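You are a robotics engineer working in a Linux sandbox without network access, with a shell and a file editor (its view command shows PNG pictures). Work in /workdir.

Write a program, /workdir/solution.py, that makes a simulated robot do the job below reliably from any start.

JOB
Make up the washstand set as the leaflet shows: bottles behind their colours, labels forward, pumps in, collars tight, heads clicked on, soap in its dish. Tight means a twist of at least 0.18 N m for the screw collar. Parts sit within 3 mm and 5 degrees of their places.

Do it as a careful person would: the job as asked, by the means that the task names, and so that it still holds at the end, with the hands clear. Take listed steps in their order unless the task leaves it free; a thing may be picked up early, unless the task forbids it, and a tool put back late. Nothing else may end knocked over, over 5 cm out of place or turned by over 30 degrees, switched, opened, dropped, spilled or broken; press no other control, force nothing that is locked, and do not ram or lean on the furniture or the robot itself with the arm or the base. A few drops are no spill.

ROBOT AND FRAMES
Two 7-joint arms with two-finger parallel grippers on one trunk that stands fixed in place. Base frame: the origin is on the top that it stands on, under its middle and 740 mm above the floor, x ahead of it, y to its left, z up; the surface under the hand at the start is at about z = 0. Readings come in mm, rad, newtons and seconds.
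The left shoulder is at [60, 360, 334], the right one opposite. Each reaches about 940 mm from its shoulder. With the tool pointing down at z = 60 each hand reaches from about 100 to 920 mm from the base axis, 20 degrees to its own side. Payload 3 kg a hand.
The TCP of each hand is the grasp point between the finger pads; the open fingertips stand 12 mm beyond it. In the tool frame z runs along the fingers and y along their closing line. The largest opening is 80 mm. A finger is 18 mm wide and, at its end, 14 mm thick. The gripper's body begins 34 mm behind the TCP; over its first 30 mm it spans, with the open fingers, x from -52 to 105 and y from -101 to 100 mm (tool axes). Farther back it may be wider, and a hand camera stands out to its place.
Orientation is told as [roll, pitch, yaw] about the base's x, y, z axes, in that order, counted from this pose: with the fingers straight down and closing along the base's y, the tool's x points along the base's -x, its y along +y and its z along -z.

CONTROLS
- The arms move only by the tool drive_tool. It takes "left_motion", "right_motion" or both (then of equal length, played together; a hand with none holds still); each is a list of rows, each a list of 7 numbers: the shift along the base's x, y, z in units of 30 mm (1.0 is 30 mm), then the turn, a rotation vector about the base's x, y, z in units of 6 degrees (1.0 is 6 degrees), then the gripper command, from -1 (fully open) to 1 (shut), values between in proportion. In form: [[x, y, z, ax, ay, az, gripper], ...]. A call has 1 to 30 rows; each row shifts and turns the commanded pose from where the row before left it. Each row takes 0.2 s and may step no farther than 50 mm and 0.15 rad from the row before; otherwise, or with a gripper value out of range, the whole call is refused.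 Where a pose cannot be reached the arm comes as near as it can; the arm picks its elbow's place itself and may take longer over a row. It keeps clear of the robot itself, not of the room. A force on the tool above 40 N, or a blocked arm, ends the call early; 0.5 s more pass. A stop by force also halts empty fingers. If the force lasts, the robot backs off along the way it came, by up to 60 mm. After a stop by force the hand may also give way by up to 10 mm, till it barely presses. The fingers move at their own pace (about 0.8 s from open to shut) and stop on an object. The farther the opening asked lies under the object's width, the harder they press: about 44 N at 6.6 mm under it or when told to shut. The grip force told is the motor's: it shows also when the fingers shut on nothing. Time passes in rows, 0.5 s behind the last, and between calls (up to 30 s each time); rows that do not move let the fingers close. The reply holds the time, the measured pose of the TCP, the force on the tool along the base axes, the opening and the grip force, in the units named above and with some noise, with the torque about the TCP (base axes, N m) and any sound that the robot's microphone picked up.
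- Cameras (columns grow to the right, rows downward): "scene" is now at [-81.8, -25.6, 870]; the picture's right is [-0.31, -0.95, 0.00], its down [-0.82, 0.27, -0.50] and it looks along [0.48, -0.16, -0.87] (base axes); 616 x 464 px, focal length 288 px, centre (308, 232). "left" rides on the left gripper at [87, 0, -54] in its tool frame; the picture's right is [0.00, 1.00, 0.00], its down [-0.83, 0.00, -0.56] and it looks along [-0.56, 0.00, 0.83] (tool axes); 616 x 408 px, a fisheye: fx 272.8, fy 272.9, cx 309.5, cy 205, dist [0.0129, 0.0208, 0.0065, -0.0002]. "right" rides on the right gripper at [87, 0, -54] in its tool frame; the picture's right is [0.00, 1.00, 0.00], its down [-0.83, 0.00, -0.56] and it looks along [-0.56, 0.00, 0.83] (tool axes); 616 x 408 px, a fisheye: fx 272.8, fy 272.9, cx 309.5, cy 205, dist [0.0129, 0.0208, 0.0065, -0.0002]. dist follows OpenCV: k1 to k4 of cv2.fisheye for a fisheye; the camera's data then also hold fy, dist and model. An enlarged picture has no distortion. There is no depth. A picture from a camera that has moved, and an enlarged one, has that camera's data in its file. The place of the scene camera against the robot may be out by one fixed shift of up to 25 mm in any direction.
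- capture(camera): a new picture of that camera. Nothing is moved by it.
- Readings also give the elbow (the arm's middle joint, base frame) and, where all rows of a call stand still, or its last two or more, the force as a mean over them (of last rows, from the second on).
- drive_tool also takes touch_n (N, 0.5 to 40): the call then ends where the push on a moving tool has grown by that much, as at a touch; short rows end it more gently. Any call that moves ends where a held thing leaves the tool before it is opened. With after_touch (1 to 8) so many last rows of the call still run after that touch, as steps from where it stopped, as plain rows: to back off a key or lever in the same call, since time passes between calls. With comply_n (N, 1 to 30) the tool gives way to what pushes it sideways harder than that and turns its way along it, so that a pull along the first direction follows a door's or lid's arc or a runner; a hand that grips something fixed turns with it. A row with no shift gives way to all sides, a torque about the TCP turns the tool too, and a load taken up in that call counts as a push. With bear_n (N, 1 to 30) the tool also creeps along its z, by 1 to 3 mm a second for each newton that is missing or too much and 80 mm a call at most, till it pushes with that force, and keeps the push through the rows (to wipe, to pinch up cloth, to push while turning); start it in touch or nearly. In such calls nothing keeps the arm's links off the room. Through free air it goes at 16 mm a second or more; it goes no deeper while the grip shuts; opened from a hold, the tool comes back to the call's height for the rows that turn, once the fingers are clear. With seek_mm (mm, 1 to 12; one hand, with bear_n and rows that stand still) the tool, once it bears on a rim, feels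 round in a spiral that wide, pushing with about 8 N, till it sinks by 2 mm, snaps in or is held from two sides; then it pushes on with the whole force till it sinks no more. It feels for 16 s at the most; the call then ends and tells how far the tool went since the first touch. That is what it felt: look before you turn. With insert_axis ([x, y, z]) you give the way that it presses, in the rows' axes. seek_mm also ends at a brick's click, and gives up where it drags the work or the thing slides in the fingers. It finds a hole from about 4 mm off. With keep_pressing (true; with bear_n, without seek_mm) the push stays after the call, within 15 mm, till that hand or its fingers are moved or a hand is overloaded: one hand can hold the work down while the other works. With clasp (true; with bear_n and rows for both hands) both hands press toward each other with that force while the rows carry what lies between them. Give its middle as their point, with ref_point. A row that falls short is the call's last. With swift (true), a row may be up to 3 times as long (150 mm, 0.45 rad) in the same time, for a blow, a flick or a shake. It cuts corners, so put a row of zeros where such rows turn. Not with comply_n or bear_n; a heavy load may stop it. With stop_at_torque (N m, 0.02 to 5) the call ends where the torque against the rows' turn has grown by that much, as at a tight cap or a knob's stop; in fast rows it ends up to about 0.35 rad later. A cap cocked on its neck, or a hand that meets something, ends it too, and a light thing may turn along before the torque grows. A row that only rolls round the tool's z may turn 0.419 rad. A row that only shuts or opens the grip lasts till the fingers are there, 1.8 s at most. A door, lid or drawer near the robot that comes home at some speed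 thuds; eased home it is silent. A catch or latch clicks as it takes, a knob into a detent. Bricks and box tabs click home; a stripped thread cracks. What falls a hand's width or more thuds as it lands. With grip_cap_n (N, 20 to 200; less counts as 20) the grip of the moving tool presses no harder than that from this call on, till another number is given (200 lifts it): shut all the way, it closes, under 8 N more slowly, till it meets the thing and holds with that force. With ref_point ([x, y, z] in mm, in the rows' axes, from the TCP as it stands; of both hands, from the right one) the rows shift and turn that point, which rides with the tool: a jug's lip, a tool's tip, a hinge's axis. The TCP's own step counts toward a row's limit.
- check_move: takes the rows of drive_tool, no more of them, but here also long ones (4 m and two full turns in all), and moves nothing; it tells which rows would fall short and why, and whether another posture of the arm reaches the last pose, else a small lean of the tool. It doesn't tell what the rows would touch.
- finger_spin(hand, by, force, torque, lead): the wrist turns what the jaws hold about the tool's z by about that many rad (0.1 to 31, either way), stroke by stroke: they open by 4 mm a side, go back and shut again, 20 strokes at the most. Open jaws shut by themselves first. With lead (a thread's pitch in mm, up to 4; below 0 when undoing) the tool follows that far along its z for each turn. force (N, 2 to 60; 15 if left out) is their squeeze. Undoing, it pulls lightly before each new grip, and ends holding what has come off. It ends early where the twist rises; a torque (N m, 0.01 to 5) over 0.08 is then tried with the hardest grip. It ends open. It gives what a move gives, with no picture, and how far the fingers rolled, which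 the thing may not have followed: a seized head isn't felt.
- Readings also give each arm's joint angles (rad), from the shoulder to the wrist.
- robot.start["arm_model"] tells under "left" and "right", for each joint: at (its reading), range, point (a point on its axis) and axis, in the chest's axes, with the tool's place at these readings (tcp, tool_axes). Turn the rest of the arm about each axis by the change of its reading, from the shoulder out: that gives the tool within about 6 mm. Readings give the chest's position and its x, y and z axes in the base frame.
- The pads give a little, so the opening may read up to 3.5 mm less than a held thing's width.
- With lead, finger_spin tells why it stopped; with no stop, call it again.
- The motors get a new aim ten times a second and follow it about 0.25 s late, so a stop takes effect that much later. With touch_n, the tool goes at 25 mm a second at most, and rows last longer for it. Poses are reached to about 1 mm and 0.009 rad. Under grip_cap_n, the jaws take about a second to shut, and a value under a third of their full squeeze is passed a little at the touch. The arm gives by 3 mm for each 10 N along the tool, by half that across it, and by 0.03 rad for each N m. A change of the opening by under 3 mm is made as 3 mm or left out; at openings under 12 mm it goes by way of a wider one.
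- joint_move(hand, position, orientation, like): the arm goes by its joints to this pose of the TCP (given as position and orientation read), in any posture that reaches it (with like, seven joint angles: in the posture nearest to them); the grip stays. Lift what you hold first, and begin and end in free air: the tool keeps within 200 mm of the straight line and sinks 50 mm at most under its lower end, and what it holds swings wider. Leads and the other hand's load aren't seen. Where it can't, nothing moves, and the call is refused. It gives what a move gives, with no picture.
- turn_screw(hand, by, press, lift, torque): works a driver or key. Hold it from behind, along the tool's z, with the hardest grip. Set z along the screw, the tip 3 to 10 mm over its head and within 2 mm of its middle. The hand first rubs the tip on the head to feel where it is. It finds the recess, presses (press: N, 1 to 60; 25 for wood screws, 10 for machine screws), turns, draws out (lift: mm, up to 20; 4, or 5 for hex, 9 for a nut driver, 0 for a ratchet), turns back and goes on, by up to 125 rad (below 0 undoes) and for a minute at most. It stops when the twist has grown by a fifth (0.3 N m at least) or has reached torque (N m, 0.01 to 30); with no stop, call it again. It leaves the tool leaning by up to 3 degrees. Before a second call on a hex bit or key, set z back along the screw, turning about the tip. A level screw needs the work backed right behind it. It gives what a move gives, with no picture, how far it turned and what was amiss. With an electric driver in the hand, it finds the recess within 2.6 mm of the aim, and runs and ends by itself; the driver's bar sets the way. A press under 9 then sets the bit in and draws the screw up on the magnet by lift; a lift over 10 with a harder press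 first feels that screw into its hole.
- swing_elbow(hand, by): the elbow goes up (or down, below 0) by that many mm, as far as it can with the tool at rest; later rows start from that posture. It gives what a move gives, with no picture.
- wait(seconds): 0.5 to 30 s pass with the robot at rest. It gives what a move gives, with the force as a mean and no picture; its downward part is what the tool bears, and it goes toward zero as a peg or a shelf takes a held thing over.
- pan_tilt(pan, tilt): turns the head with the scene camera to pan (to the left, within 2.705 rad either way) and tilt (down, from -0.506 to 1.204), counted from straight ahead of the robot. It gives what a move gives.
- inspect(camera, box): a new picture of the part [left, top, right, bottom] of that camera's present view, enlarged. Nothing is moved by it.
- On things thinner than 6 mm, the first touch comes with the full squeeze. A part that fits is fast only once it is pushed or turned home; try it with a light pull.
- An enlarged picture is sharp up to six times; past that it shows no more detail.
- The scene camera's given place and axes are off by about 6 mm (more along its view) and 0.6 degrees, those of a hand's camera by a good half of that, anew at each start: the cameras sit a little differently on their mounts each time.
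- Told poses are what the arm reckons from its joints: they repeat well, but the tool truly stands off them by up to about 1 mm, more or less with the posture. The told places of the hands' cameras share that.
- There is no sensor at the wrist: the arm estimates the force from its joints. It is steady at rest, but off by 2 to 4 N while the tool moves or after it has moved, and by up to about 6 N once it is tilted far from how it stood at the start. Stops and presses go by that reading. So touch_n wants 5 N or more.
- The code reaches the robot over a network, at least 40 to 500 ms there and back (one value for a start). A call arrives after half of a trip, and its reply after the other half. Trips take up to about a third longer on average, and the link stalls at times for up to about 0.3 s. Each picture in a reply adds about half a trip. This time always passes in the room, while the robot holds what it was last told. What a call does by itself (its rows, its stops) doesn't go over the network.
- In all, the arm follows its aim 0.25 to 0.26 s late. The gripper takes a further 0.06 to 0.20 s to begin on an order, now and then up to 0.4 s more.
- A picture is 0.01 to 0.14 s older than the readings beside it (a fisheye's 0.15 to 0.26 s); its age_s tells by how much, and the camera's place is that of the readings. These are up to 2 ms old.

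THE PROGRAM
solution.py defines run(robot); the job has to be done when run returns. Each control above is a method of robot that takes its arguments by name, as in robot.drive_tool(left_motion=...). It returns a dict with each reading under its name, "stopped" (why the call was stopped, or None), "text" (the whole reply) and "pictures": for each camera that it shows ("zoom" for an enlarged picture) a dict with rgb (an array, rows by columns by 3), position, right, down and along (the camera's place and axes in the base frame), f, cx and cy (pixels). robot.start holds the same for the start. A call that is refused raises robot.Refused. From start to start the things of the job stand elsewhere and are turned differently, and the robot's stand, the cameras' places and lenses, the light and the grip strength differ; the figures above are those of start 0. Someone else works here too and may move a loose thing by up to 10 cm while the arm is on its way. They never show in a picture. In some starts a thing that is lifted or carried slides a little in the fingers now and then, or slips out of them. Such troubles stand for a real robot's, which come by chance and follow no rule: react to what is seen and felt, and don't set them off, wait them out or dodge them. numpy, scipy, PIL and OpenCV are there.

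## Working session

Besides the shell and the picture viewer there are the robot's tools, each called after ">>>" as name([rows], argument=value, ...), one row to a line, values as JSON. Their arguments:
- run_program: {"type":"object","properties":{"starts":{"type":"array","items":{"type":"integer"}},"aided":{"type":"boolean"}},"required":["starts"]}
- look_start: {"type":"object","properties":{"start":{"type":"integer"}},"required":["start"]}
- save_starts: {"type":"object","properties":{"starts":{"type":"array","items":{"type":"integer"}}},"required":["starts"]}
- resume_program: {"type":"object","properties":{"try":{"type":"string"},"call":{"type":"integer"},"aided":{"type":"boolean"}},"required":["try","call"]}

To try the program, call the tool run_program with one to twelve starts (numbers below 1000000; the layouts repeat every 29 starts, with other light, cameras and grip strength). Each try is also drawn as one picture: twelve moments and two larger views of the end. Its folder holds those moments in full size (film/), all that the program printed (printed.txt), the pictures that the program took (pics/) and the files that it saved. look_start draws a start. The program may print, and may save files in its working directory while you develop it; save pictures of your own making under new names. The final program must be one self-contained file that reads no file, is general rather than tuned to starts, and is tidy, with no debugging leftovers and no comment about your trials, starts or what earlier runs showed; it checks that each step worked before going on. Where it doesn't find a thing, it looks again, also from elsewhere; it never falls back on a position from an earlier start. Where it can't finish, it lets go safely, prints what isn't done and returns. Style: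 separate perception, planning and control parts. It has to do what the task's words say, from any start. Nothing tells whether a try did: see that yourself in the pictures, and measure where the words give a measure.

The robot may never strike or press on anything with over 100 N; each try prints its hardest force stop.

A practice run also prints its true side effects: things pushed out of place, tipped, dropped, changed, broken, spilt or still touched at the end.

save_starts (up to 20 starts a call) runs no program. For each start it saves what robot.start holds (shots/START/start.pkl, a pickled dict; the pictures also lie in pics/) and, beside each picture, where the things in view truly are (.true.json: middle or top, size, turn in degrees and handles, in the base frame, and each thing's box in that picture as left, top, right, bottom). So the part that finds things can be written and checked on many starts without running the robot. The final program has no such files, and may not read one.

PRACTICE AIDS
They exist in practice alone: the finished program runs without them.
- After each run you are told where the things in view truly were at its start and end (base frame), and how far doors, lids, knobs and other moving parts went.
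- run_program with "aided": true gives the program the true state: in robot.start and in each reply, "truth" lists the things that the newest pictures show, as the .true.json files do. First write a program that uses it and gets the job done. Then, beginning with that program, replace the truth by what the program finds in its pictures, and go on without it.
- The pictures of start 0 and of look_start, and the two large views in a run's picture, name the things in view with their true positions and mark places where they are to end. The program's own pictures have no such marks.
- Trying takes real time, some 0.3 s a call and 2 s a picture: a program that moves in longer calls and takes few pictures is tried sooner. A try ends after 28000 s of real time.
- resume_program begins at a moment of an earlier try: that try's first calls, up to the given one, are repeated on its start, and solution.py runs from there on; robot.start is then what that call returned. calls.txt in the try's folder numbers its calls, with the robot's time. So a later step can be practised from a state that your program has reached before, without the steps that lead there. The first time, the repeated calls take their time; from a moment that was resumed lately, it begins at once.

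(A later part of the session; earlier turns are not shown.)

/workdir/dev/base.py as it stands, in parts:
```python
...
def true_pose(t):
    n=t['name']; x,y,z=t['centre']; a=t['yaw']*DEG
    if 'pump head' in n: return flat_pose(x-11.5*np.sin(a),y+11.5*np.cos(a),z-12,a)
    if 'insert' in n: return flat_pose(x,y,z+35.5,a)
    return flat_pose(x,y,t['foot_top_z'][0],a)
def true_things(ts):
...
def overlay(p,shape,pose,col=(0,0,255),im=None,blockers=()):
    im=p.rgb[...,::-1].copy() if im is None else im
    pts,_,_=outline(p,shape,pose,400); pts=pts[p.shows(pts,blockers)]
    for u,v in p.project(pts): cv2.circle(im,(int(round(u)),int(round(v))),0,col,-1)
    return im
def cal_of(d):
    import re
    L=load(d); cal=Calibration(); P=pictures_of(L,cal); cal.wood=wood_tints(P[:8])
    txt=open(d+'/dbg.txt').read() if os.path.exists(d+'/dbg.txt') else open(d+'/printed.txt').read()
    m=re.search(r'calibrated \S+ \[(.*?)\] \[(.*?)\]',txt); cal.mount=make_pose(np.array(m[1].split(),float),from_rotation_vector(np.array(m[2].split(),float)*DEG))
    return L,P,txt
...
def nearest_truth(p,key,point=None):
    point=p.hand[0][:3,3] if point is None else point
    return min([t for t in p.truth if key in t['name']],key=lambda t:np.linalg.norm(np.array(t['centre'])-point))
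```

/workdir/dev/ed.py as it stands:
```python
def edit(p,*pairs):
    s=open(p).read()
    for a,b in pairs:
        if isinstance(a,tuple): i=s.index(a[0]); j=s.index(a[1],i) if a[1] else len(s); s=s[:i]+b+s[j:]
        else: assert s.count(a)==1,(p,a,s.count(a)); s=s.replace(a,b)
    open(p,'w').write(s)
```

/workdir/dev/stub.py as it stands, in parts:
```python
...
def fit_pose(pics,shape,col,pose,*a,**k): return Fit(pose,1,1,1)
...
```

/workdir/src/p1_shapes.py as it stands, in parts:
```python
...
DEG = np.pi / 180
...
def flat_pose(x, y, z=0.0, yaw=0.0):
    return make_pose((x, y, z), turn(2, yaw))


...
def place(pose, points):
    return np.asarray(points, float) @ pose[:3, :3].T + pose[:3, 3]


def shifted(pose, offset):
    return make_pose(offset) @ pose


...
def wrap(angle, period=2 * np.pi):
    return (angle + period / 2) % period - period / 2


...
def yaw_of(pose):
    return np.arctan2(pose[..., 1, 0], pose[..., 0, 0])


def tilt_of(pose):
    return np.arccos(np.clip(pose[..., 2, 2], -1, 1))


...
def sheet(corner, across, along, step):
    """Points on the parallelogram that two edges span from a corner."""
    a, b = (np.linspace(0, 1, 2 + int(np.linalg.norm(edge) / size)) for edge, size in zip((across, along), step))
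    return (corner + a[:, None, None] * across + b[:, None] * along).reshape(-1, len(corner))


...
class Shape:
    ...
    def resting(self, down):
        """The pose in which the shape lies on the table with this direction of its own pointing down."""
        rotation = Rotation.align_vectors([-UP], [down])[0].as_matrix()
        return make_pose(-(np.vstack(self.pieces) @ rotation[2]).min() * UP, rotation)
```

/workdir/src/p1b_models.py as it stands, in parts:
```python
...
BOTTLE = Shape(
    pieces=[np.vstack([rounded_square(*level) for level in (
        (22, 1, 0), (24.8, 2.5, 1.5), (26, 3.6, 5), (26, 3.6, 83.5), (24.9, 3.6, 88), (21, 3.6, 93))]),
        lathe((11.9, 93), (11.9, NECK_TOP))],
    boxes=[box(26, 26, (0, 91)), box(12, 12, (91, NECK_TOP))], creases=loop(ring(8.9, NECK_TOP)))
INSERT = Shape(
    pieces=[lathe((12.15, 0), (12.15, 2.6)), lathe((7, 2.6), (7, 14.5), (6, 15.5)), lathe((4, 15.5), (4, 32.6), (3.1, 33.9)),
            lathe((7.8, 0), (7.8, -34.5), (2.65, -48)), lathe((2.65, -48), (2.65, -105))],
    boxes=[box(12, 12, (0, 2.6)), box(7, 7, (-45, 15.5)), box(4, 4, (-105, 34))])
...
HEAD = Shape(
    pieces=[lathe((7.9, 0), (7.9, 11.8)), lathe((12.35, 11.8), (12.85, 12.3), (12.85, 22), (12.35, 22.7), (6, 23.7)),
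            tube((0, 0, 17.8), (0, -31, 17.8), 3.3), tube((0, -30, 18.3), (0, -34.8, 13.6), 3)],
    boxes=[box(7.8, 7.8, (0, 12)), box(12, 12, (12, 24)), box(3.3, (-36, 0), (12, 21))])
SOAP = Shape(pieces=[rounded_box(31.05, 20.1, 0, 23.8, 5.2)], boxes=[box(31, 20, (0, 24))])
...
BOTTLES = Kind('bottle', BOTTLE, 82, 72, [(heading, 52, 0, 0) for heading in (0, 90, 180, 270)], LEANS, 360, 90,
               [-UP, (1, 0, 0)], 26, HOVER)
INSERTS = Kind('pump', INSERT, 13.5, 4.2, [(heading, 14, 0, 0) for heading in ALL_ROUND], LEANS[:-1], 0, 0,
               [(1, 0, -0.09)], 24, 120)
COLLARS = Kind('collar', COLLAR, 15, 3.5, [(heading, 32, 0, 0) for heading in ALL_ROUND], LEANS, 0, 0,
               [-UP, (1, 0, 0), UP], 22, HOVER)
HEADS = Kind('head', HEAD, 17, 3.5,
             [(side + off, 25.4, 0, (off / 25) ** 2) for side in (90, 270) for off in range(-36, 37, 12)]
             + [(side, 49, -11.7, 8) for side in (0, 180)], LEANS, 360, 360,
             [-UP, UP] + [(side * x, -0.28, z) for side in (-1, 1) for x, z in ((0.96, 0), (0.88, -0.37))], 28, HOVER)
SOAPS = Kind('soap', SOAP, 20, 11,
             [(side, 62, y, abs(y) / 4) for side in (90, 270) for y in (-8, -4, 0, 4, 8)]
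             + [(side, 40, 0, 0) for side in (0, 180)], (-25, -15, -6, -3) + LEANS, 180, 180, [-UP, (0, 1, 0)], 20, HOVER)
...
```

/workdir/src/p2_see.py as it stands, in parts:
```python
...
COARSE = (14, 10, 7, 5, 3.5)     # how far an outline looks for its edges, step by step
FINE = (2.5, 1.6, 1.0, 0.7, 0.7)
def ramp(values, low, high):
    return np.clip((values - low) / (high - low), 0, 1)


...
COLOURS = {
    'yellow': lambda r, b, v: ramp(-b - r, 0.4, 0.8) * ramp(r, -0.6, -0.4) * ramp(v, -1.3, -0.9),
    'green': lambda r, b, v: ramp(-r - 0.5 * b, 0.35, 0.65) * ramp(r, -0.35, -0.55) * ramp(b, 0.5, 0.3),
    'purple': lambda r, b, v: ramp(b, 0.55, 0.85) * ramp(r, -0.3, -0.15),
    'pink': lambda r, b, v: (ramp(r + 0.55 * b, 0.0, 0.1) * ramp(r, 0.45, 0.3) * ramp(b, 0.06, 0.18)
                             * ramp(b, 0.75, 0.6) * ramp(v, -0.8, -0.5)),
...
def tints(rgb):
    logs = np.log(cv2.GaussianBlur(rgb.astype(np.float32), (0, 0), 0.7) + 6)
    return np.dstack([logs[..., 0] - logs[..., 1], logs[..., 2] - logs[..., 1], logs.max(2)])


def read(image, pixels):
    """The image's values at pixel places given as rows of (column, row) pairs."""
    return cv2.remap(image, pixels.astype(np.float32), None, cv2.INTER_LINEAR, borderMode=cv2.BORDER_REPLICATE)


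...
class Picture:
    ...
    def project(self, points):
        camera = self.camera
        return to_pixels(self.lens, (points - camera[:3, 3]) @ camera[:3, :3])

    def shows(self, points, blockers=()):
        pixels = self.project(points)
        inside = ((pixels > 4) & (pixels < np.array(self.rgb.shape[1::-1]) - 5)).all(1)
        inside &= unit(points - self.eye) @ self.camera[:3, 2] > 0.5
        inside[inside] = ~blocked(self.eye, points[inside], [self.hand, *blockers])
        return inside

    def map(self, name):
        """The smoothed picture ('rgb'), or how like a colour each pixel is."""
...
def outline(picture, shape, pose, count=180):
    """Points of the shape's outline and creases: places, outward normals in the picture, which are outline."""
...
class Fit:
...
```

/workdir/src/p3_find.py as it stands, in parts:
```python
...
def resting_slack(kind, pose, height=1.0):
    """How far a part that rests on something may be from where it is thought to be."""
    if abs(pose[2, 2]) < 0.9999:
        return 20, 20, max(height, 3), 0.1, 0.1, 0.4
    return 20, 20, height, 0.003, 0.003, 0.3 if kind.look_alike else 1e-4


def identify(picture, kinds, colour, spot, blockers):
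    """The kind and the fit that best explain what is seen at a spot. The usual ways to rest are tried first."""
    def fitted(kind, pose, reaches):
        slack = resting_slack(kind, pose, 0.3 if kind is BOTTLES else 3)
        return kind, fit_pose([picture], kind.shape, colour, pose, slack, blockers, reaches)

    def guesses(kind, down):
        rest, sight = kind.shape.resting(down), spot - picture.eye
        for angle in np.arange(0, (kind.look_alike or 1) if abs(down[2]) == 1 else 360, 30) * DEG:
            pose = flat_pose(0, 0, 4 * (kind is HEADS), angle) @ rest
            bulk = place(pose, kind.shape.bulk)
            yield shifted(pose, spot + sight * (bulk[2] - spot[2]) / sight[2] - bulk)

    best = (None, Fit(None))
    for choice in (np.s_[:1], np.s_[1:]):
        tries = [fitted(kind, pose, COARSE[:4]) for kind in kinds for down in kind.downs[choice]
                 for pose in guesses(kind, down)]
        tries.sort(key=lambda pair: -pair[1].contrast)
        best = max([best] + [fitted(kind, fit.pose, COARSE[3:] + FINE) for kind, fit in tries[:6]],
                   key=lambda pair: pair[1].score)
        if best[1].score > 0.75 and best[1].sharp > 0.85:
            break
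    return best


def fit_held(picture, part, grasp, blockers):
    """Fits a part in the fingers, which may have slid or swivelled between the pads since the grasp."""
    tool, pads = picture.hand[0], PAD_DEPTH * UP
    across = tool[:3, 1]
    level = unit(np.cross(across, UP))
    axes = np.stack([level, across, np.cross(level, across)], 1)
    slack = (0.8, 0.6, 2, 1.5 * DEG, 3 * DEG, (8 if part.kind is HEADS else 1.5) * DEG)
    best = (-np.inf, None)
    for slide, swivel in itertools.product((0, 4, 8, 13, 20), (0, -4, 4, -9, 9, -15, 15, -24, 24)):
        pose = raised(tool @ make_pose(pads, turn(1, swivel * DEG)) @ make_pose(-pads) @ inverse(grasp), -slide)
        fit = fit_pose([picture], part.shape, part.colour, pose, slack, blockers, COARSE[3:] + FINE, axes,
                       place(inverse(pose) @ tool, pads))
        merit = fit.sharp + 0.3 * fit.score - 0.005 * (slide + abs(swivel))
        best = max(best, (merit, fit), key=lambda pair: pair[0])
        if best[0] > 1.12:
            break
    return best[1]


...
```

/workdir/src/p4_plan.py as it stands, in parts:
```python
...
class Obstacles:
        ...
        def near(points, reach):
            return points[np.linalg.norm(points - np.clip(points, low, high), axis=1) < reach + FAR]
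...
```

```bash
cd /workdir && cat src/p2_see.py; sed -n 110,190p src/p1_shapes.py
```

```text
# ======================================================================================
# Perception
# ======================================================================================

CAMERA_IN_TOOL = make_pose((86.4, 0, -53.9), [[0, -0.8267, -0.5626], [1, 0, 0], [0, -0.5626, 0.8267]])
COARSE = (14, 10, 7, 5, 3.5)     # how far an outline looks for its edges, step by step
FINE = (2.5, 1.6, 1.0, 0.7, 0.7)


def ramp(values, low, high):
    return np.clip((values - low) / (high - low), 0, 1)


# How like a colour a pixel is, from its red/green, blue/green and brightness against the wood's.
COLOURS = {
    'yellow': lambda r, b, v: ramp(-b - r, 0.4, 0.8) * ramp(r, -0.6, -0.4) * ramp(v, -1.3, -0.9),
    'green': lambda r, b, v: ramp(-r - 0.5 * b, 0.35, 0.65) * ramp(r, -0.35, -0.55) * ramp(b, 0.5, 0.3),
    'purple': lambda r, b, v: ramp(b, 0.55, 0.85) * ramp(r, -0.3, -0.15),
    'pink': lambda r, b, v: (ramp(r + 0.55 * b, 0.0, 0.1) * ramp(r, 0.45, 0.3) * ramp(b, 0.06, 0.18)
                             * ramp(b, 0.75, 0.6) * ramp(v, -0.8, -0.5)),
    'black': lambda r, b, v: ramp(v - 0.9 * np.clip(b, -0.3, 0.45), -0.8, -1.3) * ramp(b, 0.9, 0.7)
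                             * ramp(r, -0.7, -0.5),
    'pale': lambda r, b, v: (ramp(b - r, 0.25, 0.5) * ramp(b, 0.8, 0.65) * ramp(r, -0.55, -0.42)
                             * ramp(r, -0.04, -0.12) * ramp(v, -1.0, -0.6)),
    'wood': lambda r, b, v: (ramp(b - r, 0.5, 0.3) * ramp(b, -0.65, -0.45) * ramp(abs(r + 0.4 * b), 0.22, 0.12)
                             * ramp(v, -1.5, -1.1)),
    'black or grey': lambda r, b, v: np.maximum(COLOURS['black'](r, b, v), COLOURS['pale'](r, b, v)),
    'warm pale': lambda r, b, v: (ramp(b - r, 0.12, 0.36) * ramp(b, 0.8, 0.65) * ramp(r, -0.55, -0.42)
                                  * ramp(r, 0.0, -0.07) * ramp(v, -1.0, -0.6)),
}
# A sheen turns black parts grey, and light from the table warms the pale ones.
SHADES = {'black': ('black', 'black or grey'), 'pale': ('pale', 'warm pale')}


def tints(rgb):
    logs = np.log(cv2.GaussianBlur(rgb.astype(np.float32), (0, 0), 0.7) + 6)
    return np.dstack([logs[..., 0] - logs[..., 1], logs[..., 2] - logs[..., 1], logs.max(2)])


def read(image, pixels):
    """The image's values at pixel places given as rows of (column, row) pairs."""
    return cv2.remap(image, pixels.astype(np.float32), None, cv2.INTER_LINEAR, borderMode=cv2.BORDER_REPLICATE)


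def to_pixels(lens, local):
    """Projects points that are given in the camera's axes."""
    x, y, z = np.moveaxis(local, -1, 0)
    if lens.get('model') == 'fisheye':
        across = np.hypot(x, y) + 1e-9
        angle = np.minimum(np.arctan2(across, z), 1.5)
        gain = angle * np.polyval(np.r_[lens['dist'][::-1], 1], angle ** 2) / across
    else:
        gain = 1 / np.maximum(z, 1.0)
    return np.stack([lens['cx'] - 0.5 + lens['f'] * gain * x,
                     lens['cy'] - 0.5 + lens.get('fy', lens['f']) * gain * y], -1)


def crosses(start, ways, boxes):
    """Which of the lines from a start, each as long as its way, meet any of the boxes."""
    low, high = ((boxes[:, side, None] - start) / ways for side in (0, 1))
    enter, leave = np.minimum(low, high).max(2), np.maximum(low, high).min(2)
    return ((enter < leave) & (enter < 1) & (leave > 0)).any(0)


def blocked(eye, points, blockers):
    """Which of the points lie behind or inside any of the (pose, boxes) pairs, seen from the eye."""
    hidden = np.zeros(len(points), bool)
    for pose, boxes in blockers:
        back, boxes = inverse(pose), np.array(boxes)
        start = place(back, eye)
        ways = place(back, points) - start
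        ways[abs(ways) < 1e-9] = 1e-9
        near = crosses(start, ways, np.array([[boxes[:, 0].min(0), boxes[:, 1].max(0)]]))
        hidden[near] |= crosses(start, ways[near], boxes)
    return hidden


@dataclass
class Calibration:
    """What is learnt about the hand camera at the start."""
    mount: np.ndarray = field(default_factory=lambda: np.eye(4))   # its true pose against the told one
    wood: np.ndarray = None                                        # the table's tints


class Picture:
    """A picture of the hand camera, with the hand as it stood."""

    def __init__(self, data, calibration, hand):
        self.rgb, self.calibration, self.hand = data['rgb'], calibration, hand
        self.lens = {key: value for key, value in data.items() if key != 'rgb'}
        left, _, right = np.linalg.svd(np.stack([data['right'], data['down'], data['along']], 1))
        self.told = make_pose(data['position'], left @ right)
        self.maps = {}

    @property
    def camera(self):
        return self.told @ self.calibration.mount

    @property
    def eye(self):
        return self.camera[:3, 3]

    def project(self, points):
        camera = self.camera
        return to_pixels(self.lens, (points - camera[:3, 3]) @ camera[:3, :3])

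    def shows(self, points, blockers=()):
        pixels = self.project(points)
        inside = ((pixels > 4) & (pixels < np.array(self.rgb.shape[1::-1]) - 5)).all(1)
        inside &= unit(points - self.eye) @ self.camera[:3, 2] > 0.5
        inside[inside] = ~blocked(self.eye, points[inside], [self.hand, *blockers])
        return inside

    def map(self, name):
        """The smoothed picture ('rgb'), or how like a colour each pixel is."""
        if name not in self.maps:
            if name == 'rgb':
                self.maps[name] = cv2.GaussianBlur(self.rgb.astype(np.float32), (0, 0), 0.8)
            else:
                against_wood = np.moveaxis(tints(self.rgb) - self.calibration.wood, 2, 0)
                self.maps[name] = COLOURS[name](*against_wood).astype(np.float32)
        return self.maps[name]

    def likeness(self, colour, points):
        return read(self.map(colour), self.project(points)[None])[0]


def spread_along(edges, lengths, step):
    """Evenly spaced points on the edges, and the edge that each lies on."""
    ends = np.cumsum(lengths)
    marks = np.arange(step / 2, ends[-1], step)
    index = np.searchsorted(ends, marks)
    share = ((ends[index] - marks) / lengths[index])[:, None]
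    return edges[index, 0] * share + edges[index, 1] * (1 - share), index


def outline(picture, shape, pose, count=180):
    """Points of the shape's outline and creases: places, outward normals in the picture, which are outline."""
    pieces = [place(pose, piece) for piece in shape.pieces]
    mask = np.zeros(picture.rgb.shape[:2], np.uint8)
    edges = []
    for piece in pieces:
        pixels = np.clip(picture.project(piece), -1e4, 1e4).astype(np.float32)
        hull = cv2.convexHull(pixels, clockwise=False, returnPoints=False)[:, 0]
        cv2.fillConvexPoly(mask, np.round(pixels[hull] * 16).astype(np.int32), 1, shift=4)
        edges.append(loop(piece[hull]))
    outer_count = sum(map(len, edges))
    edges = np.vstack(edges + [place(pose, shape.creases)])
    along = np.diff(picture.project(edges), axis=1)[:, 0]
    lengths = np.linalg.norm(along, axis=1)
    shares = lengths + 0.5 * lengths.mean()      # so that tight bends, with their short edges, get their due
    points, index = spread_along(edges, shares, shares.sum() / count)
    normals, outer = unit(along[index])[:, ::-1] * (1, -1), index < outer_count
    covered = read(mask, (picture.project(points) + 2.5 * normals)[None])[0] > 0
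    body = pose, [extent + [[0.4], [-0.4]] for extent in shape.boxes]
    keep = ~np.where(outer, covered, blocked(picture.eye, points, [body]))
    return points[keep], normals[keep], outer[keep]


@dataclass
class Edges:
    """Edges found next to a shape's outline in one picture."""
    points: np.ndarray       # on the shape
    slopes: np.ndarray       # mm that the outline moves outward for a mm that a point moves
    offsets: np.ndarray      # mm from the outline out to the edge
    strengths: np.ndarray
    contrasts: np.ndarray    # the thing's colour inside the outline less that outside; nan at creases
    pixel: float             # mm for a pixel
    total: int               # outline points, the hidden ones too


def find_edges(picture, shape, colour, pose, reach, blockers):
    points, normals, outer = outline(picture, shape, pose)
    total = len(points)
    shown = picture.shows(points, blockers)
    if shown.sum() < 8:
        return None
    points, normals, outer = points[shown], normals[shown], outer[shown]
    pixels = picture.project(points)
    slopes = np.stack([((picture.project(points + 0.1 * axis) - pixels) * normals).sum(1) / 0.1
                       for axis in np.eye(3)], 1)
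    scales = np.linalg.norm(slopes, axis=1)
    steps = np.maximum(reach * scales, 2.5) / 10
    line = pixels[:, None] + normals[:, None] * (steps[:, None] * np.arange(-15, 16))[..., None]

    shades = [picture.map(shade) for shade in SHADES.get(colour, [colour])]
    rgb = read(picture.map('rgb'), line)
    change = np.linalg.norm(rgb[:, 6:27] - rgb[:, 4:25], axis=2) / np.minimum(2 * steps, 2.5)[:, None]
    sums = np.cumsum([read(shade, line) for shade in shades], 2)
    fall = (sums[..., 4:25] - sums[..., 0:21] - sums[..., 9:30] + sums[..., 5:26]).max(0) / 4
    belief = np.where(outer[:, None], 0.08 + np.maximum(fall, 0), 0.5)
    softened = change / (change + 0.25 * rgb[:, 5:26].mean(2) + 8)
    best = (softened * belief * np.exp(-0.5 * (np.arange(-10, 11) / 8) ** 2))[:, 1:-1].argmax(1) + 1
    rows = np.arange(len(points))
    for _ in range(3):
        best = np.clip(best + change[rows[:, None], best[:, None] + (-1, 0, 1)].argmax(1) - 1, 1, 19)
    before, peak, after = (change[rows, best + side] for side in (-1, 0, 1))
    between = np.clip(0.5 * (after - before) / np.maximum(2 * peak - before - after, 1e-6), -1, 1)
    strengths = ramp(softened[rows, best], 0.04, 0.2) * ramp(belief[rows, best], -0.1, 0.4)

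    gap = np.maximum(1.2 * scales, 2)[:, None] * normals
    contrasts = np.max([np.subtract(*read(shade, np.stack([pixels - gap, pixels + gap]))) for shade in shades], 0)
    return Edges(points, slopes / scales[:, None], (best + between - 10) * steps / scales, strengths,
                 np.where(outer, contrasts, np.nan), 1 / np.median(scales), total)


@dataclass
class Fit:
    pose: np.ndarray
    seen: float = 0.0        # share of the outline that is in view
    contrast: float = 0.0    # how much the thing's colour ends at the outline
    sharp: float = 0.0       # share of the outline in view with an edge right on it

    @property
    def score(self):
        return (self.contrast + self.sharp) / 2 * min(1.0, self.seen / 0.25)


def fit_pose(pictures, shape, colour, pose, slack, blockers=(), reaches=COARSE + FINE,
             axes=np.eye(3), pivot=None, mount_slack=None):
    """Moves the shape from a first pose till its outline lies on the pictures' edges.

    slack tells how far the pose may be out, along and about the given axes through the pivot (a point
    of the shape, its middle if left out). With mount_slack the camera's mount is corrected in the same go.
    """
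    first, calibration, pivot = pose, pictures[0].calibration, shape.middle if pivot is None else pivot
    firmness = 1 / np.r_[slack, np.full(6, 1e-6) if mount_slack is None else mount_slack] ** 2
    found = []
    for reach in reaches:
        centre = place(pose, pivot)
        found = [(picture, find_edges(picture, shape, colour, pose, reach, blockers)) for picture in pictures]
        found = [(picture, edges) for picture, edges in found if edges]
        if not found:
            return Fit(pose)
        rates = np.vstack([np.hstack([
            edges.slopes @ axes, np.cross(edges.points - centre, edges.slopes) @ axes,
            -edges.slopes @ picture.camera[:3, :3],
            -np.cross(edges.points - picture.eye, edges.slopes) @ picture.camera[:3, :3]])
            for picture, edges in found])
        offsets = np.concatenate([edges.offsets for _, edges in found])
        noise = np.concatenate([np.full(len(edges.points), max(0.15, 0.6 * edges.pixel, reach / 5))
                                for _, edges in found])
        trust = np.concatenate([edges.strengths * 30 / edges.total for _, edges in found]) / noise ** 2
        drift = np.r_[(centre - place(first, pivot)) @ axes,
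                      rotation_vector(pose[:3, :3] @ first[:3, :3].T) @ axes,
                      calibration.mount[:3, 3], rotation_vector(calibration.mount[:3, :3])]
        drift[6:] *= mount_slack is not None
        step = np.zeros(12)
        for width in (4, 2, 1.5, 1.5):
            weights = trust / (1 + ((offsets - rates @ step) / (width * noise)) ** 2) ** 2
            step = np.linalg.solve((rates.T * weights) @ rates + np.diag(firmness),
                                   rates.T @ (weights * offsets) - firmness * drift)
        move = make_pose(centre + axes @ step[:3], from_rotation_vector(axes @ step[3:6]))
        pose = move @ shifted(pose, -centre)
        if mount_slack is not None:
            calibration.mount = calibration.mount @ make_pose(step[6:9], from_rotation_vector(step[9:]))
    sharp = np.concatenate([(abs(e.offsets) < max(0.45, 1.2 * e.pixel)) & (e.strengths > 0.15) for _, e in found])
    contrasts = np.concatenate([edges.contrasts for _, edges in found])
    contrasts = contrasts[~np.isnan(contrasts)] if shape.pieces else sharp
    seen = max(len(edges.points) / edges.total for _, edges in found)
    return Fit(pose, seen, contrasts.mean() if len(contrasts) else 0.0, sharp.mean())

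def box(x, y, z):
    """A box as its lowest and highest corner; a single number means that far to both sides."""
    return np.array([span if np.ndim(span) else (-span, span) for span in (x, y, z)], float).T


def box_corners(extent):
    return extent[CORNERS, np.arange(3)]


def box_skin(extent, step):
    """Points on the faces of a box."""
    counts = np.ceil((extent[1] - extent[0]) / step).astype(int) + 1
    grid = np.stack(np.meshgrid(*map(np.linspace, extent[0], extent[1], counts)), -1).reshape(-1, 3)
    return grid[(grid[:, None] == extent).any((1, 2))]


def sheet(corner, across, along, step):
    """Points on the parallelogram that two edges span from a corner."""
    a, b = (np.linspace(0, 1, 2 + int(np.linalg.norm(edge) / size)) for edge, size in zip((across, along), step))
    return (corner + a[:, None, None] * across + b[:, None] * along).reshape(-1, len(corner))


def ring(radius, z, count=36):
    angles = np.linspace(0, 2 * np.pi, count, endpoint=False)
    return np.stack([radius * np.cos(angles), radius * np.sin(angles), np.full(count, z)], 1)


def lathe(*profile):
    """Corners of a round convex body, from (radius, z) pairs."""
    return np.vstack([ring(radius, z) for radius, z in profile])


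def rounded_box(half_x, half_y, bottom, top, radius):
    slopes = np.linspace(-np.pi / 2, np.pi / 2, 9)
    ball = np.vstack([ring(np.cos(s), np.sin(s), 16) for s in slopes]).round(6)
    core = box(half_x - radius, half_y - radius, (bottom + radius, top - radius))
    return np.vstack([corner + radius * ball[(ball * (2 * side - 1) >= 0).all(1)]
                      for corner, side in zip(box_corners(core), CORNERS)])


def tube(start, end, radius):
    start, end = np.array(start, float), np.array(end, float)
    across = np.linalg.svd((end - start)[None])[2][1:]
    rim = ring(radius, 0, 12)[:, :2] @ across
    return np.vstack([start + rim, end + rim])


def loop(points):
    """The edges of a closed polygon, as pairs of points."""
    points = np.asarray(points, float)
    return np.stack([points, np.roll(points, -1, 0)], 1)


def rectangle(x, y, half_x, half_y, z):
    return loop([(x - half_x, y - half_y, z), (x + half_x, y - half_y, z),
                 (x + half_x, y + half_y, z), (x - half_x, y + half_y, z)])


@dataclass
class Shape:
    """A thing's form in its own frame."""
    pieces: list                 # convex point sets whose union gives the outline
    boxes: list                  # a coarse hull, for hiding and for collisions
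    creases: np.ndarray = field(default_factory=lambda: np.zeros((0, 2, 3)))
    skin: np.ndarray = None      # points for collisions; those on the boxes if left out

    def __post_init__(self):
        corners = np.vstack([box_corners(extent) for extent in self.boxes])
        self.bounds = np.array([corners.min(0), corners.max(0)])
        self.middle = self.bounds.mean(0)
        self.bulk = max(self.boxes, key=lambda extent: np.prod(extent[1] - extent[0])).mean(0)
        self.radius = np.linalg.norm(self.bounds[1] - self.middle)
        if self.skin is None:
            self.skin = np.vstack([box_skin(extent, np.clip(self.radius / 14, 6, 24)) for extent in self.boxes])

    def resting(self, down):
        """The pose in which the shape lies on the table with this direction of its own pointing down."""
        rotation = Rotation.align_vectors([-UP], [down])[0].as_matrix()
        return make_pose(-(np.vstack(self.pieces) @ rotation[2]).min() * UP, rotation)
```

```bash
cd /workdir && ls dev tmp | tr '\n' ' '; cat mont.py; cat > tmp/v.py <<'E'
exec(open('dev/base.py').read())
ims=[]
for d,c,key,shape in (('016_start0',46,'soap',SOAP),('016_start6',67,'soap',SOAP),('016_start13',42,'soap',SOAP),('016_start13',38,'purple',BOTTLE),('016_start0',531,'pump head',HEAD),('016_start0',429,'insert',INSERT)):
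    L,P,txt=cal_of('runs/'+d); p=[p for p in P if p.call==c][0]; t=nearest_truth(p,key); ims.append(cv2.resize(overlay(p,shape,true_pose(t)),(420,420))); print(p.rgb.shape,t['centre'],t['yaw'])
cv2.imwrite('tmp/d.png',np.vstack([np.hstack(ims[:3]),np.hstack(ims[3:])]))
E
python3 tmp/v.py
```

```text
dev: ba.py ba2.py base.py build.py colstat.py draw.py e0.npy ed.py kin0.py look_hand.py m_bottle.py m_mast.py m_rest.py measure.py ml.py par.sh probe.py rec.py scan.py show.py stub.py t_cal.py t_find.py t_fit.py t_held.py t_label.py t_lay.py t_maps.py t_pink.py t_plan.py t_route.py t_soap.py truth.py x2.py x3.py x4.py x5.py x6.py xlib.py y1.py  tmp: 1_149.png 1_168.png 2_146.png 2_164.png 3_150.png 3_169.png 4_132.png 4_150.png a.png b.png c.png d.png d13.py e.png e1.py jm.pkl lay.png m0.png m1.png m2.png m3.png o.txt o1 o1.txt o2 o2.txt p153.png p169.png p171.png p1745.png p1769.png p190.png q.py import sys, cv2, numpy as np
def mont(out, files, cols=3, rot=False, scale=1.0, label=True):
    ims=[]
    for f in files:
        im=cv2.imread(f) if isinstance(f,str) else f
        if rot: im=im[::-1,::-1].copy()
        if scale!=1: im=cv2.resize(im,None,fx=scale,fy=scale,interpolation=cv2.INTER_AREA if scale<1 else cv2.INTER_CUBIC)
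        if label and isinstance(f,str): cv2.putText(im,f.split('/')[-1][:-4],(3,14),0,0.5,(0,255,255),1)
        ims.append(im)
    H=max(i.shape[0] for i in ims); W=max(i.shape[1] for i in ims)
    rows=(len(ims)+cols-1)//cols
    M=np.zeros((rows*H,cols*W,3),np.uint8)
    for k,i in enumerate(ims): M[k//cols*H:k//cols*H+i.shape[0],k%cols*W:k%cols*W+i.shape[1]]=i
    cv2.imwrite(out,M)
if __name__=='__main__':
    a=sys.argv[1:]
    mont(a[0],a[4:],int(a[1]),a[2]=='r',float(a[3]))
(616, 616, 3) [115.0, -130.0, 12.0] 127.0
(616, 616, 3) [250.0, -175.0, 12.0] 130.0
(616, 616, 3) [202.0, -177.0, 12.0] 94.0
(616, 616, 3) [324.0, -42.0, 57.0] 123.0
(616, 616, 3) [467.0, -197.0, 187.0] 51.0
(616, 616, 3) [405.0, -251.0, 89.0] 129.0
```

View /workdir/tmp/d.png

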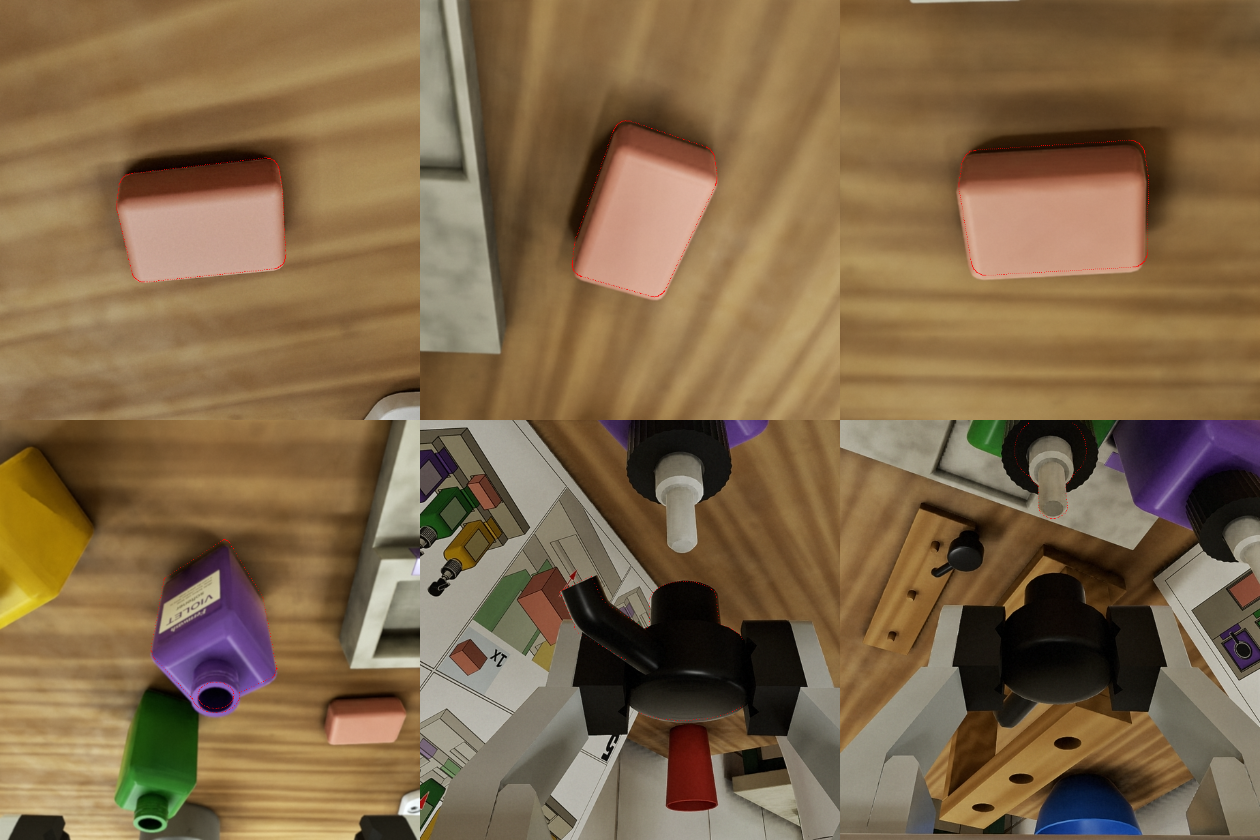

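```bash
cd /workdir && cat > tmp/v.py <<'E'
exec(open('dev/base.py').read())
ims=[]
for d,c,key,kind,col,spot in (('016_start0',46,'soap',SOAPS,'pink',(112,-132,17)),('016_start6',67,'soap',SOAPS,'pink',(244,-172,17)),('016_start13',42,'soap',SOAPS,'pink',(196,-176,17)),('016_start13',38,'purple',BOTTLES,'purple',(300,-44,60))):
    L,P,txt=cal_of('runs/'+d); p=[p for p in P if p.call==c][0]; t=nearest_truth(p,key); T=true_pose(t)
    f=fit_pose([p],kind.shape,col,T,resting_slack(kind,T,3),(),COARSE[3:]+FINE); print(d,'from truth',round(f.contrast,2),round(f.sharp,2),(f.pose-T)[:3,3],round(wrap(yaw_of(f.pose)-yaw_of(T))/DEG,1))
    im=overlay(p,kind.shape,f.pose); 
    for a in range(0,kind.look_alike,30):
        T0=flat_pose(spot[0],spot[1],0,a*DEG); f=fit_pose([p],kind.shape,col,T0,resting_slack(kind,T0,3),(),COARSE[:4]); g=fit_pose([p],kind.shape,col,f.pose,resting_slack(kind,f.pose,3),(),COARSE[3:]+FINE)
        print('  ',a,round(f.contrast,2),(f.pose-T)[:3,3].round(),round(wrap(yaw_of(f.pose)-yaw_of(T),kind.look_alike*DEG)/DEG,1),round(tilt_of(f.pose)/DEG,2),'->',round(g.contrast,2),round(g.sharp,2),round(wrap(yaw_of(g.pose)-yaw_of(T),kind.look_alike*DEG)/DEG,1),round(tilt_of(g.pose)/DEG,2))
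    ims+= [cv2.resize(im,(350,350)),cv2.resize(cv2.cvtColor((p.map(col)*255).astype(np.uint8),cv2.COLOR_GRAY2BGR),(350,350))]
cv2.imwrite('tmp/d.png',np.vstack([np.hstack(ims[:4]),np.hstack(ims[4:])]))
E
python3 tmp/v.py
```

```text
016_start0 from truth 0.55 1.0 [-0.03 -0.07  0.7 ] -0.5
   0 0.21 [-5. -2. -2.] 47.9 0.01 -> 0.21 0.32 47.2 0.02
   30 0.13 [ 6. 10. -1.] 72.3 0.0 -> 0.14 0.25 78.3 0.01
   60 0.16 [ 1.  0. -0.] -59.7 0.0 -> 0.19 0.44 -59.4 0.01
   90 0.21 [-5. -0. -0.] -17.7 0.0 -> 0.24 0.29 -12.1 0.0
   120 0.55 [-1. -0. -0.] -0.7 0.0 -> 0.55 1.0 -0.5 0.03
   150 0.27 [-3. -3. -2.] 8.5 0.0 -> 0.55 1.0 -0.6 0.03
016_start6 from truth 0.57 0.97 [-0.72  0.26  1.43] 0.1
   0 0.08 [-8. -3. -1.] 46.8 0.01 -> 0.1 0.27 55.6 0.01
   30 0.24 [-11.  -9.  -0.] 89.4 0.0 -> 0.28 0.36 -89.9 0.01
   60 0.11 [-10.  -1.   1.] -71.9 0.0 -> 0.14 0.3 -73.7 0.01
   90 0.33 [-5.  1. -3.] -1.5 0.0 -> 0.57 0.97 0.1 0.04
   120 0.62 [-2.  1. -1.] 1.2 0.01 -> 0.57 0.97 0.1 0.04
   150 0.62 [-2.  1. -1.] 1.3 0.01 -> 0.57 0.97 0.1 0.04
016_start13 from truth 0.58 1.0 [-1.17  0.81  1.23] -0.3
   0 0.36 [ 8. 12.  0.] 89.3 0.0 -> 0.35 0.42 89.7 0.01
   30 0.21 [-4.  1. -2.] -54.9 0.0 -> 0.21 0.31 -56.2 0.01
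   60 0.27 [-7.  2. -1.] -13.3 0.0 -> 0.27 0.29 -12.6 0.01
   90 0.59 [-2.  1.  0.] -0.4 0.0 -> 0.58 1.0 -0.3 0.02
   120 0.28 [-7.  0. -2.] 9.9 0.0 -> 0.58 1.0 -0.3 0.01
   150 0.14 [-8.  1. -3.] 47.2 0.01 -> 0.21 0.23 46.7 0.01
016_start13 from truth 0.68 0.88 [-3.87  0.05 -0.33] 0.1
   0 0.11 [-19.  -1.   1.] 33.8 0.01 -> 0.15 0.44 29.2 0.04
   30 0.59 [-4.  0. -0.] 0.4 0.02 -> 0.68 0.9 0.0 0.15
   60 0.45 [-5.  0. -1.] 0.9 0.03 -> 0.68 0.88 0.2 0.16
```

View /workdir/tmp/d.png

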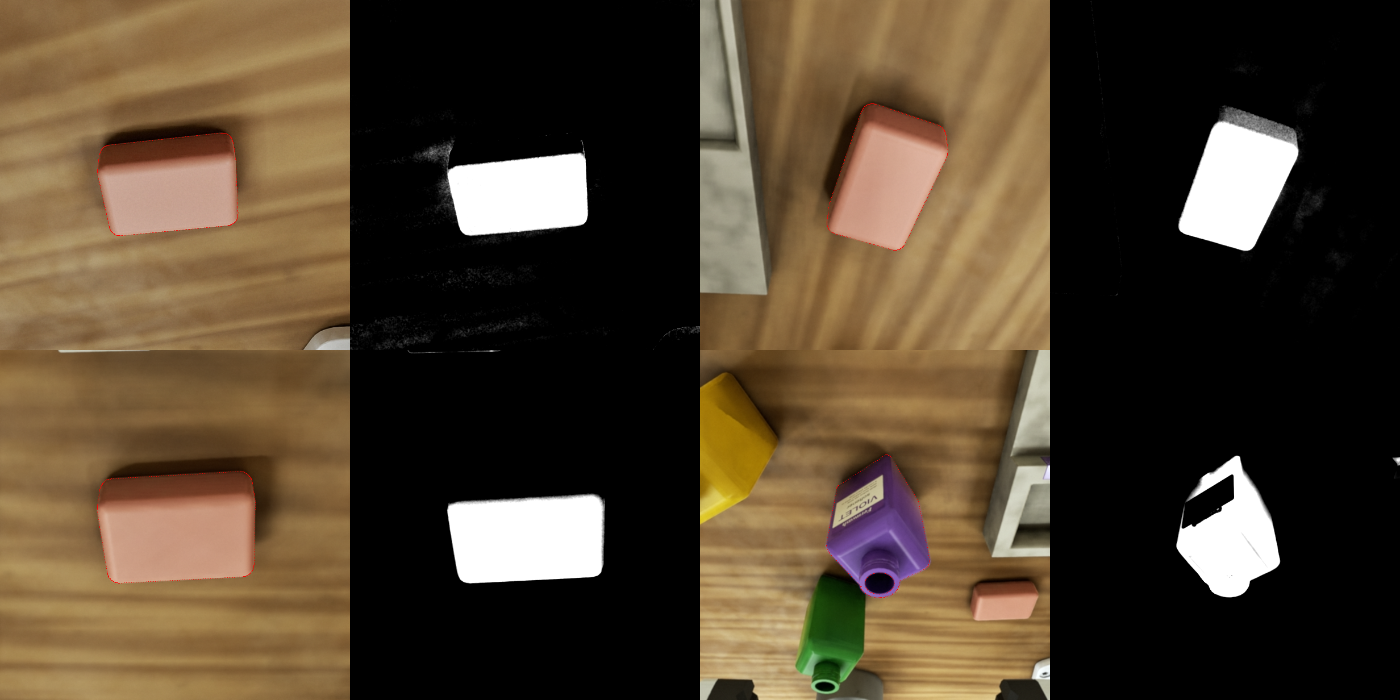

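```bash
cd /workdir && ls -d runs/*/log.pkl | wc -l && du -sh runs && df -h . | tail -1 && cat > tmp/v.py <<'E'
exec(open('dev/base.py').read())
S,W=[],[]; rng=np.random.default_rng(0)
for d in sorted(glob.glob('runs/01[1456]_*')):
    try: L,P,txt=cal_of(d)
    except Exception as e: continue
    n=0
    for p in P:
        ts=[t for t in p.truth or [] if 'soap' in t['name'] and t['centre'][2]<14]
        if not ts or p.lens.get('model')=='fisheye': continue
        T=true_pose(ts[0]); pts=place(T,SOAP.pieces[0])
        if not p.shows(pts,[th.screen for th in true_things(p.truth) if th.kind is not SOAPS]).all(): continue
        def mask(pts):
            m=np.zeros(p.rgb.shape[:2],np.uint8); cv2.fillConvexPoly(m,cv2.convexHull(p.project(pts).astype(np.int32)),1); return m
        sc=np.ptp(p.project(pts),axis=0).max()/70; k=lambda r:np.ones((int(2*r*sc)+1,)*2,np.uint8)
        m=mask(pts); top=mask(pts[pts[:,2]>20]); side=(cv2.erode(m,k(2))>0)&(top==0); ringm=(cv2.dilate(m,k(12))>0)&(cv2.dilate(m,k(2.5))==0)
        t=tints(p.rgb)-p.calibration.wood
        if side.sum()>50: S.append(rng.permutation(t[side])[:400]); W.append(rng.permutation(t[ringm])[:400]); n+=1
        if n>2: break
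S,W=np.vstack(S),np.vstack(W); print(len(S))
im=np.full((500,1000,3),255,np.uint8)
for X,c in((W,(0,140,0)),(S,(0,0,255))):
    for r,b,v in X[::2]:
        cv2.circle(im,(int(200+r*400),int(250-b*400)),0,c,-1); cv2.circle(im,(int(700+(r+.55*b)*400),int(125-v*200)),0,c,-1)
for g in np.arange(-.4,.71,.2):
    cv2.line(im,(int(200+g*400),0),(int(200+g*400),500),(200,200,200) if abs(g)>.01 else 0); cv2.line(im,(0,int(250-g*400)),(500,int(250-g*400)),(200,200,200) if abs(g)>.01 else 0); cv2.line(im,(int(700+g*400),0),(int(700+g*400),500),(200,200,200) if abs(g)>.01 else 0)
for g in (0,-.5,-1,-1.5): cv2.line(im,(520,int(125-g*200)),(1000,int(125-g*200)),(200,200,200))
cv2.imwrite('tmp/d.png',im); np.savez('tmp/pink.npz',S=S,W=W)
E
python3 tmp/v.py
```

```text
47
1.5G	runs
/dev/vda        252G  3.0G   79G   4% /
9200
```

View /workdir/tmp/d.png

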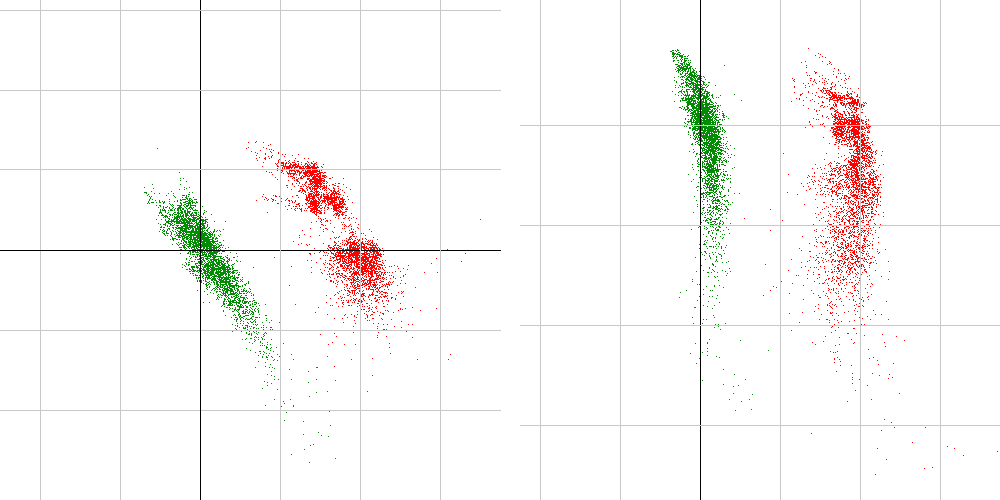

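```bash
cd /workdir && cat > tmp/e1.py <<'E'
exec(open('dev/ed.py').read())
edit('src/p2_see.py',
("""}
# A sheen turns black parts grey, and light from the table warms the pale ones.
SHADES = {'black': ('black', 'black or grey'), 'pale': ('pale', 'warm pale')}
""","""    'warm pink': lambda r, b, v: np.maximum(COLOURS['pink'](r, b, v), ramp(r + 0.55 * b, 0.13, 0.24)
                                            * ramp(r, 0.65, 0.52) * ramp(b, 0.5, 0.35) * ramp(v, -1.5, -1.1)),
}
# A sheen turns black parts grey, and light from the table warms the sides of the light ones.
SHADES = {'black': ('black', 'black or grey'), 'pale': ('pale', 'warm pale'), 'pink': ('warm pink',)}
"""),
("""@dataclass
class Edges:""",'''def slid_onto(picture, shape, colour, pose, reach):
    """Slides a pose on the level to where its outline best bounds the colour. Tells how well, and that pose."""
    points, normals, outer = outline(picture, shape, pose, 80)
    points, normals = points[outer], normals[outer]
    shifts = sheet((-reach, -reach, 0), np.array((2 * reach, 0, 0)), np.array((0, 2 * reach, 0)), (3, 3))
    pixels = picture.project(points + shifts[:, None])
    gap = 2.8 * picture.lens['f'] / np.linalg.norm(place(pose, shape.middle) - picture.eye) * normals
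    contrasts = np.mean([read(picture.map(shade), pixels - gap) - read(picture.map(shade), pixels + gap)
                         for shade in SHADES.get(colour, [colour])], (0, 2))
    return contrasts.max(), shifted(pose, shifts[contrasts.argmax()])


@dataclass
class Edges:'''))
edit('src/p3_find.py',
(("def identify(","def fit_held"),'''def identify(picture, kinds, colour, spot, blockers):
    """The kind and the fit that best explain what is seen at a spot. The usual ways to rest are preferred."""
    def guesses(kind, down):
        rest, sight = kind.shape.resting(down), spot - picture.eye
        for angle in np.arange(0, (kind.look_alike or 1) if abs(down[2]) == 1 else 360, 15) * DEG:
            pose = flat_pose(0, 0, 4 * (kind is HEADS), angle) @ rest
            bulk = place(pose, kind.shape.bulk)
            pose = shifted(pose, spot + sight * (bulk[2] - spot[2]) / sight[2] - bulk)
            yield (*slid_onto(picture, kind.shape, colour, pose, 9 + kind.shape.radius / 2), kind)

    best = (-np.inf, None, Fit(None))
    for choice, handicap in ((np.s_[:1], 0), (np.s_[1:], 0.06)):
        for kind in kinds:
            tries = sorted((guess for down in kind.downs[choice] for guess in guesses(kind, down)),
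                           key=lambda guess: -guess[0])
            for _, pose, _ in tries[:8 if handicap else 4]:
                slack = resting_slack(kind, pose, 0.3 if kind is BOTTLES else 3)
                fit = fit_pose([picture], kind.shape, colour, pose, slack, blockers, COARSE[2:] + FINE)
                best = max(best, (fit.score - handicap, kind, fit), key=lambda entry: entry[0])
        if best[0] > 0.75 and best[2].sharp > 0.85:
            break
    return best[1:]


'''.replace(", kind)\n\n    best",")\n\n    best").replace("(*slid_onto(picture, kind.shape, colour, pose, 9 + kind.shape.radius / 2))","slid_onto(picture, kind.shape, colour, pose, 9 + kind.shape.radius / 2)").replace("for _, pose, _ in","for _, pose in")))
E
python3 tmp/e1.py; grep -n "slid_onto" src/p3_find.py; cat > dev/t_id.py <<'E'
"""identify on all logged close looks at spots, against the truth"""
exec(open('dev/base.py').read()); import re
K={'yellow':[BOTTLES],'green':[BOTTLES],'purple':[BOTTLES],'pink':[SOAPS],'black':[COLLARS,HEADS],'pale':[INSERTS]}
for d in sys.argv[1:]:
    try: L,P,txt=cal_of(d)
    except Exception as e: continue
    out=[]; sc=[]; t0=time.time(); rng=np.random.default_rng(0)
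    for c,col,sp in re.findall(r'\[(\d+)\] spot (\w+) \S+ \[(.*?)\]',txt)[:14]:
        p=[p for p in P if p.call==int(c)][0]; spot=np.array(sp.split(),float); spot[:2]+=rng.normal(0,3,2)
        th=true_things(p.truth or []); near=[t for t in th if t.colour==col and t.kind and np.linalg.norm((place(t.pose,t.shape.bulk)-spot)[:2])<40]
        kind,fit=identify(p,K[col],col,spot,[t.screen for t in th if not t.kind])
        if not near:
            if fit.score>.45: out.append(f'[{c}] false {col} {kind.name} {fit.score:.2f}/{fit.sharp:.2f}')
            continue
        t=near[0]; e=np.linalg.norm((fit.pose-t.pose)[:3,3]); y=wrap(yaw_of(fit.pose)-yaw_of(t.pose),t.kind.look_alike*DEG)/DEG if t.kind.look_alike else 0; sc.append(fit.score)
        if kind is not t.kind or e>5 or abs(y)>4 or tilt_of(fit.pose)>.1 or fit.score<.65: out.append(f'[{c}] {t.name}->{kind.name} e{e:.0f} y{y:.0f} t{tilt_of(fit.pose)/DEG:.0f} {fit.score:.2f}/{fit.sharp:.2f}')
    if sc: print(d[5:],len(sc),f'min {min(sc):.2f} {time.time()-t0:.0f}s',*out,flush=True)
E
dev/par.sh dev/t_id.py runs/01[1456]_*
```

```text
170:            yield slid_onto(picture, kind.shape, colour, pose, 9 + kind.shape.radius / 2)
015_start1 10 min 0.88 3s [72] false black collar 0.48/0.86 [76] false black collar 0.45/0.44
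015_start2 10 min 0.76 4s [77] false black collar 0.48/0.66
015_start3 10 min 0.75 1s
015_start4 10 min 0.80 2s
015_start5 1 min 1.00 0s
015_start6 2 min 0.95 0s
015_start7 2 min 0.86 0s
015_start8 10 min 0.77 1s
016_start0 12 min 0.78 2s
016_start12 10 min 0.78 2s
016_start13 11 min 0.76 3s
016_start6 10 min 0.81 1s
```

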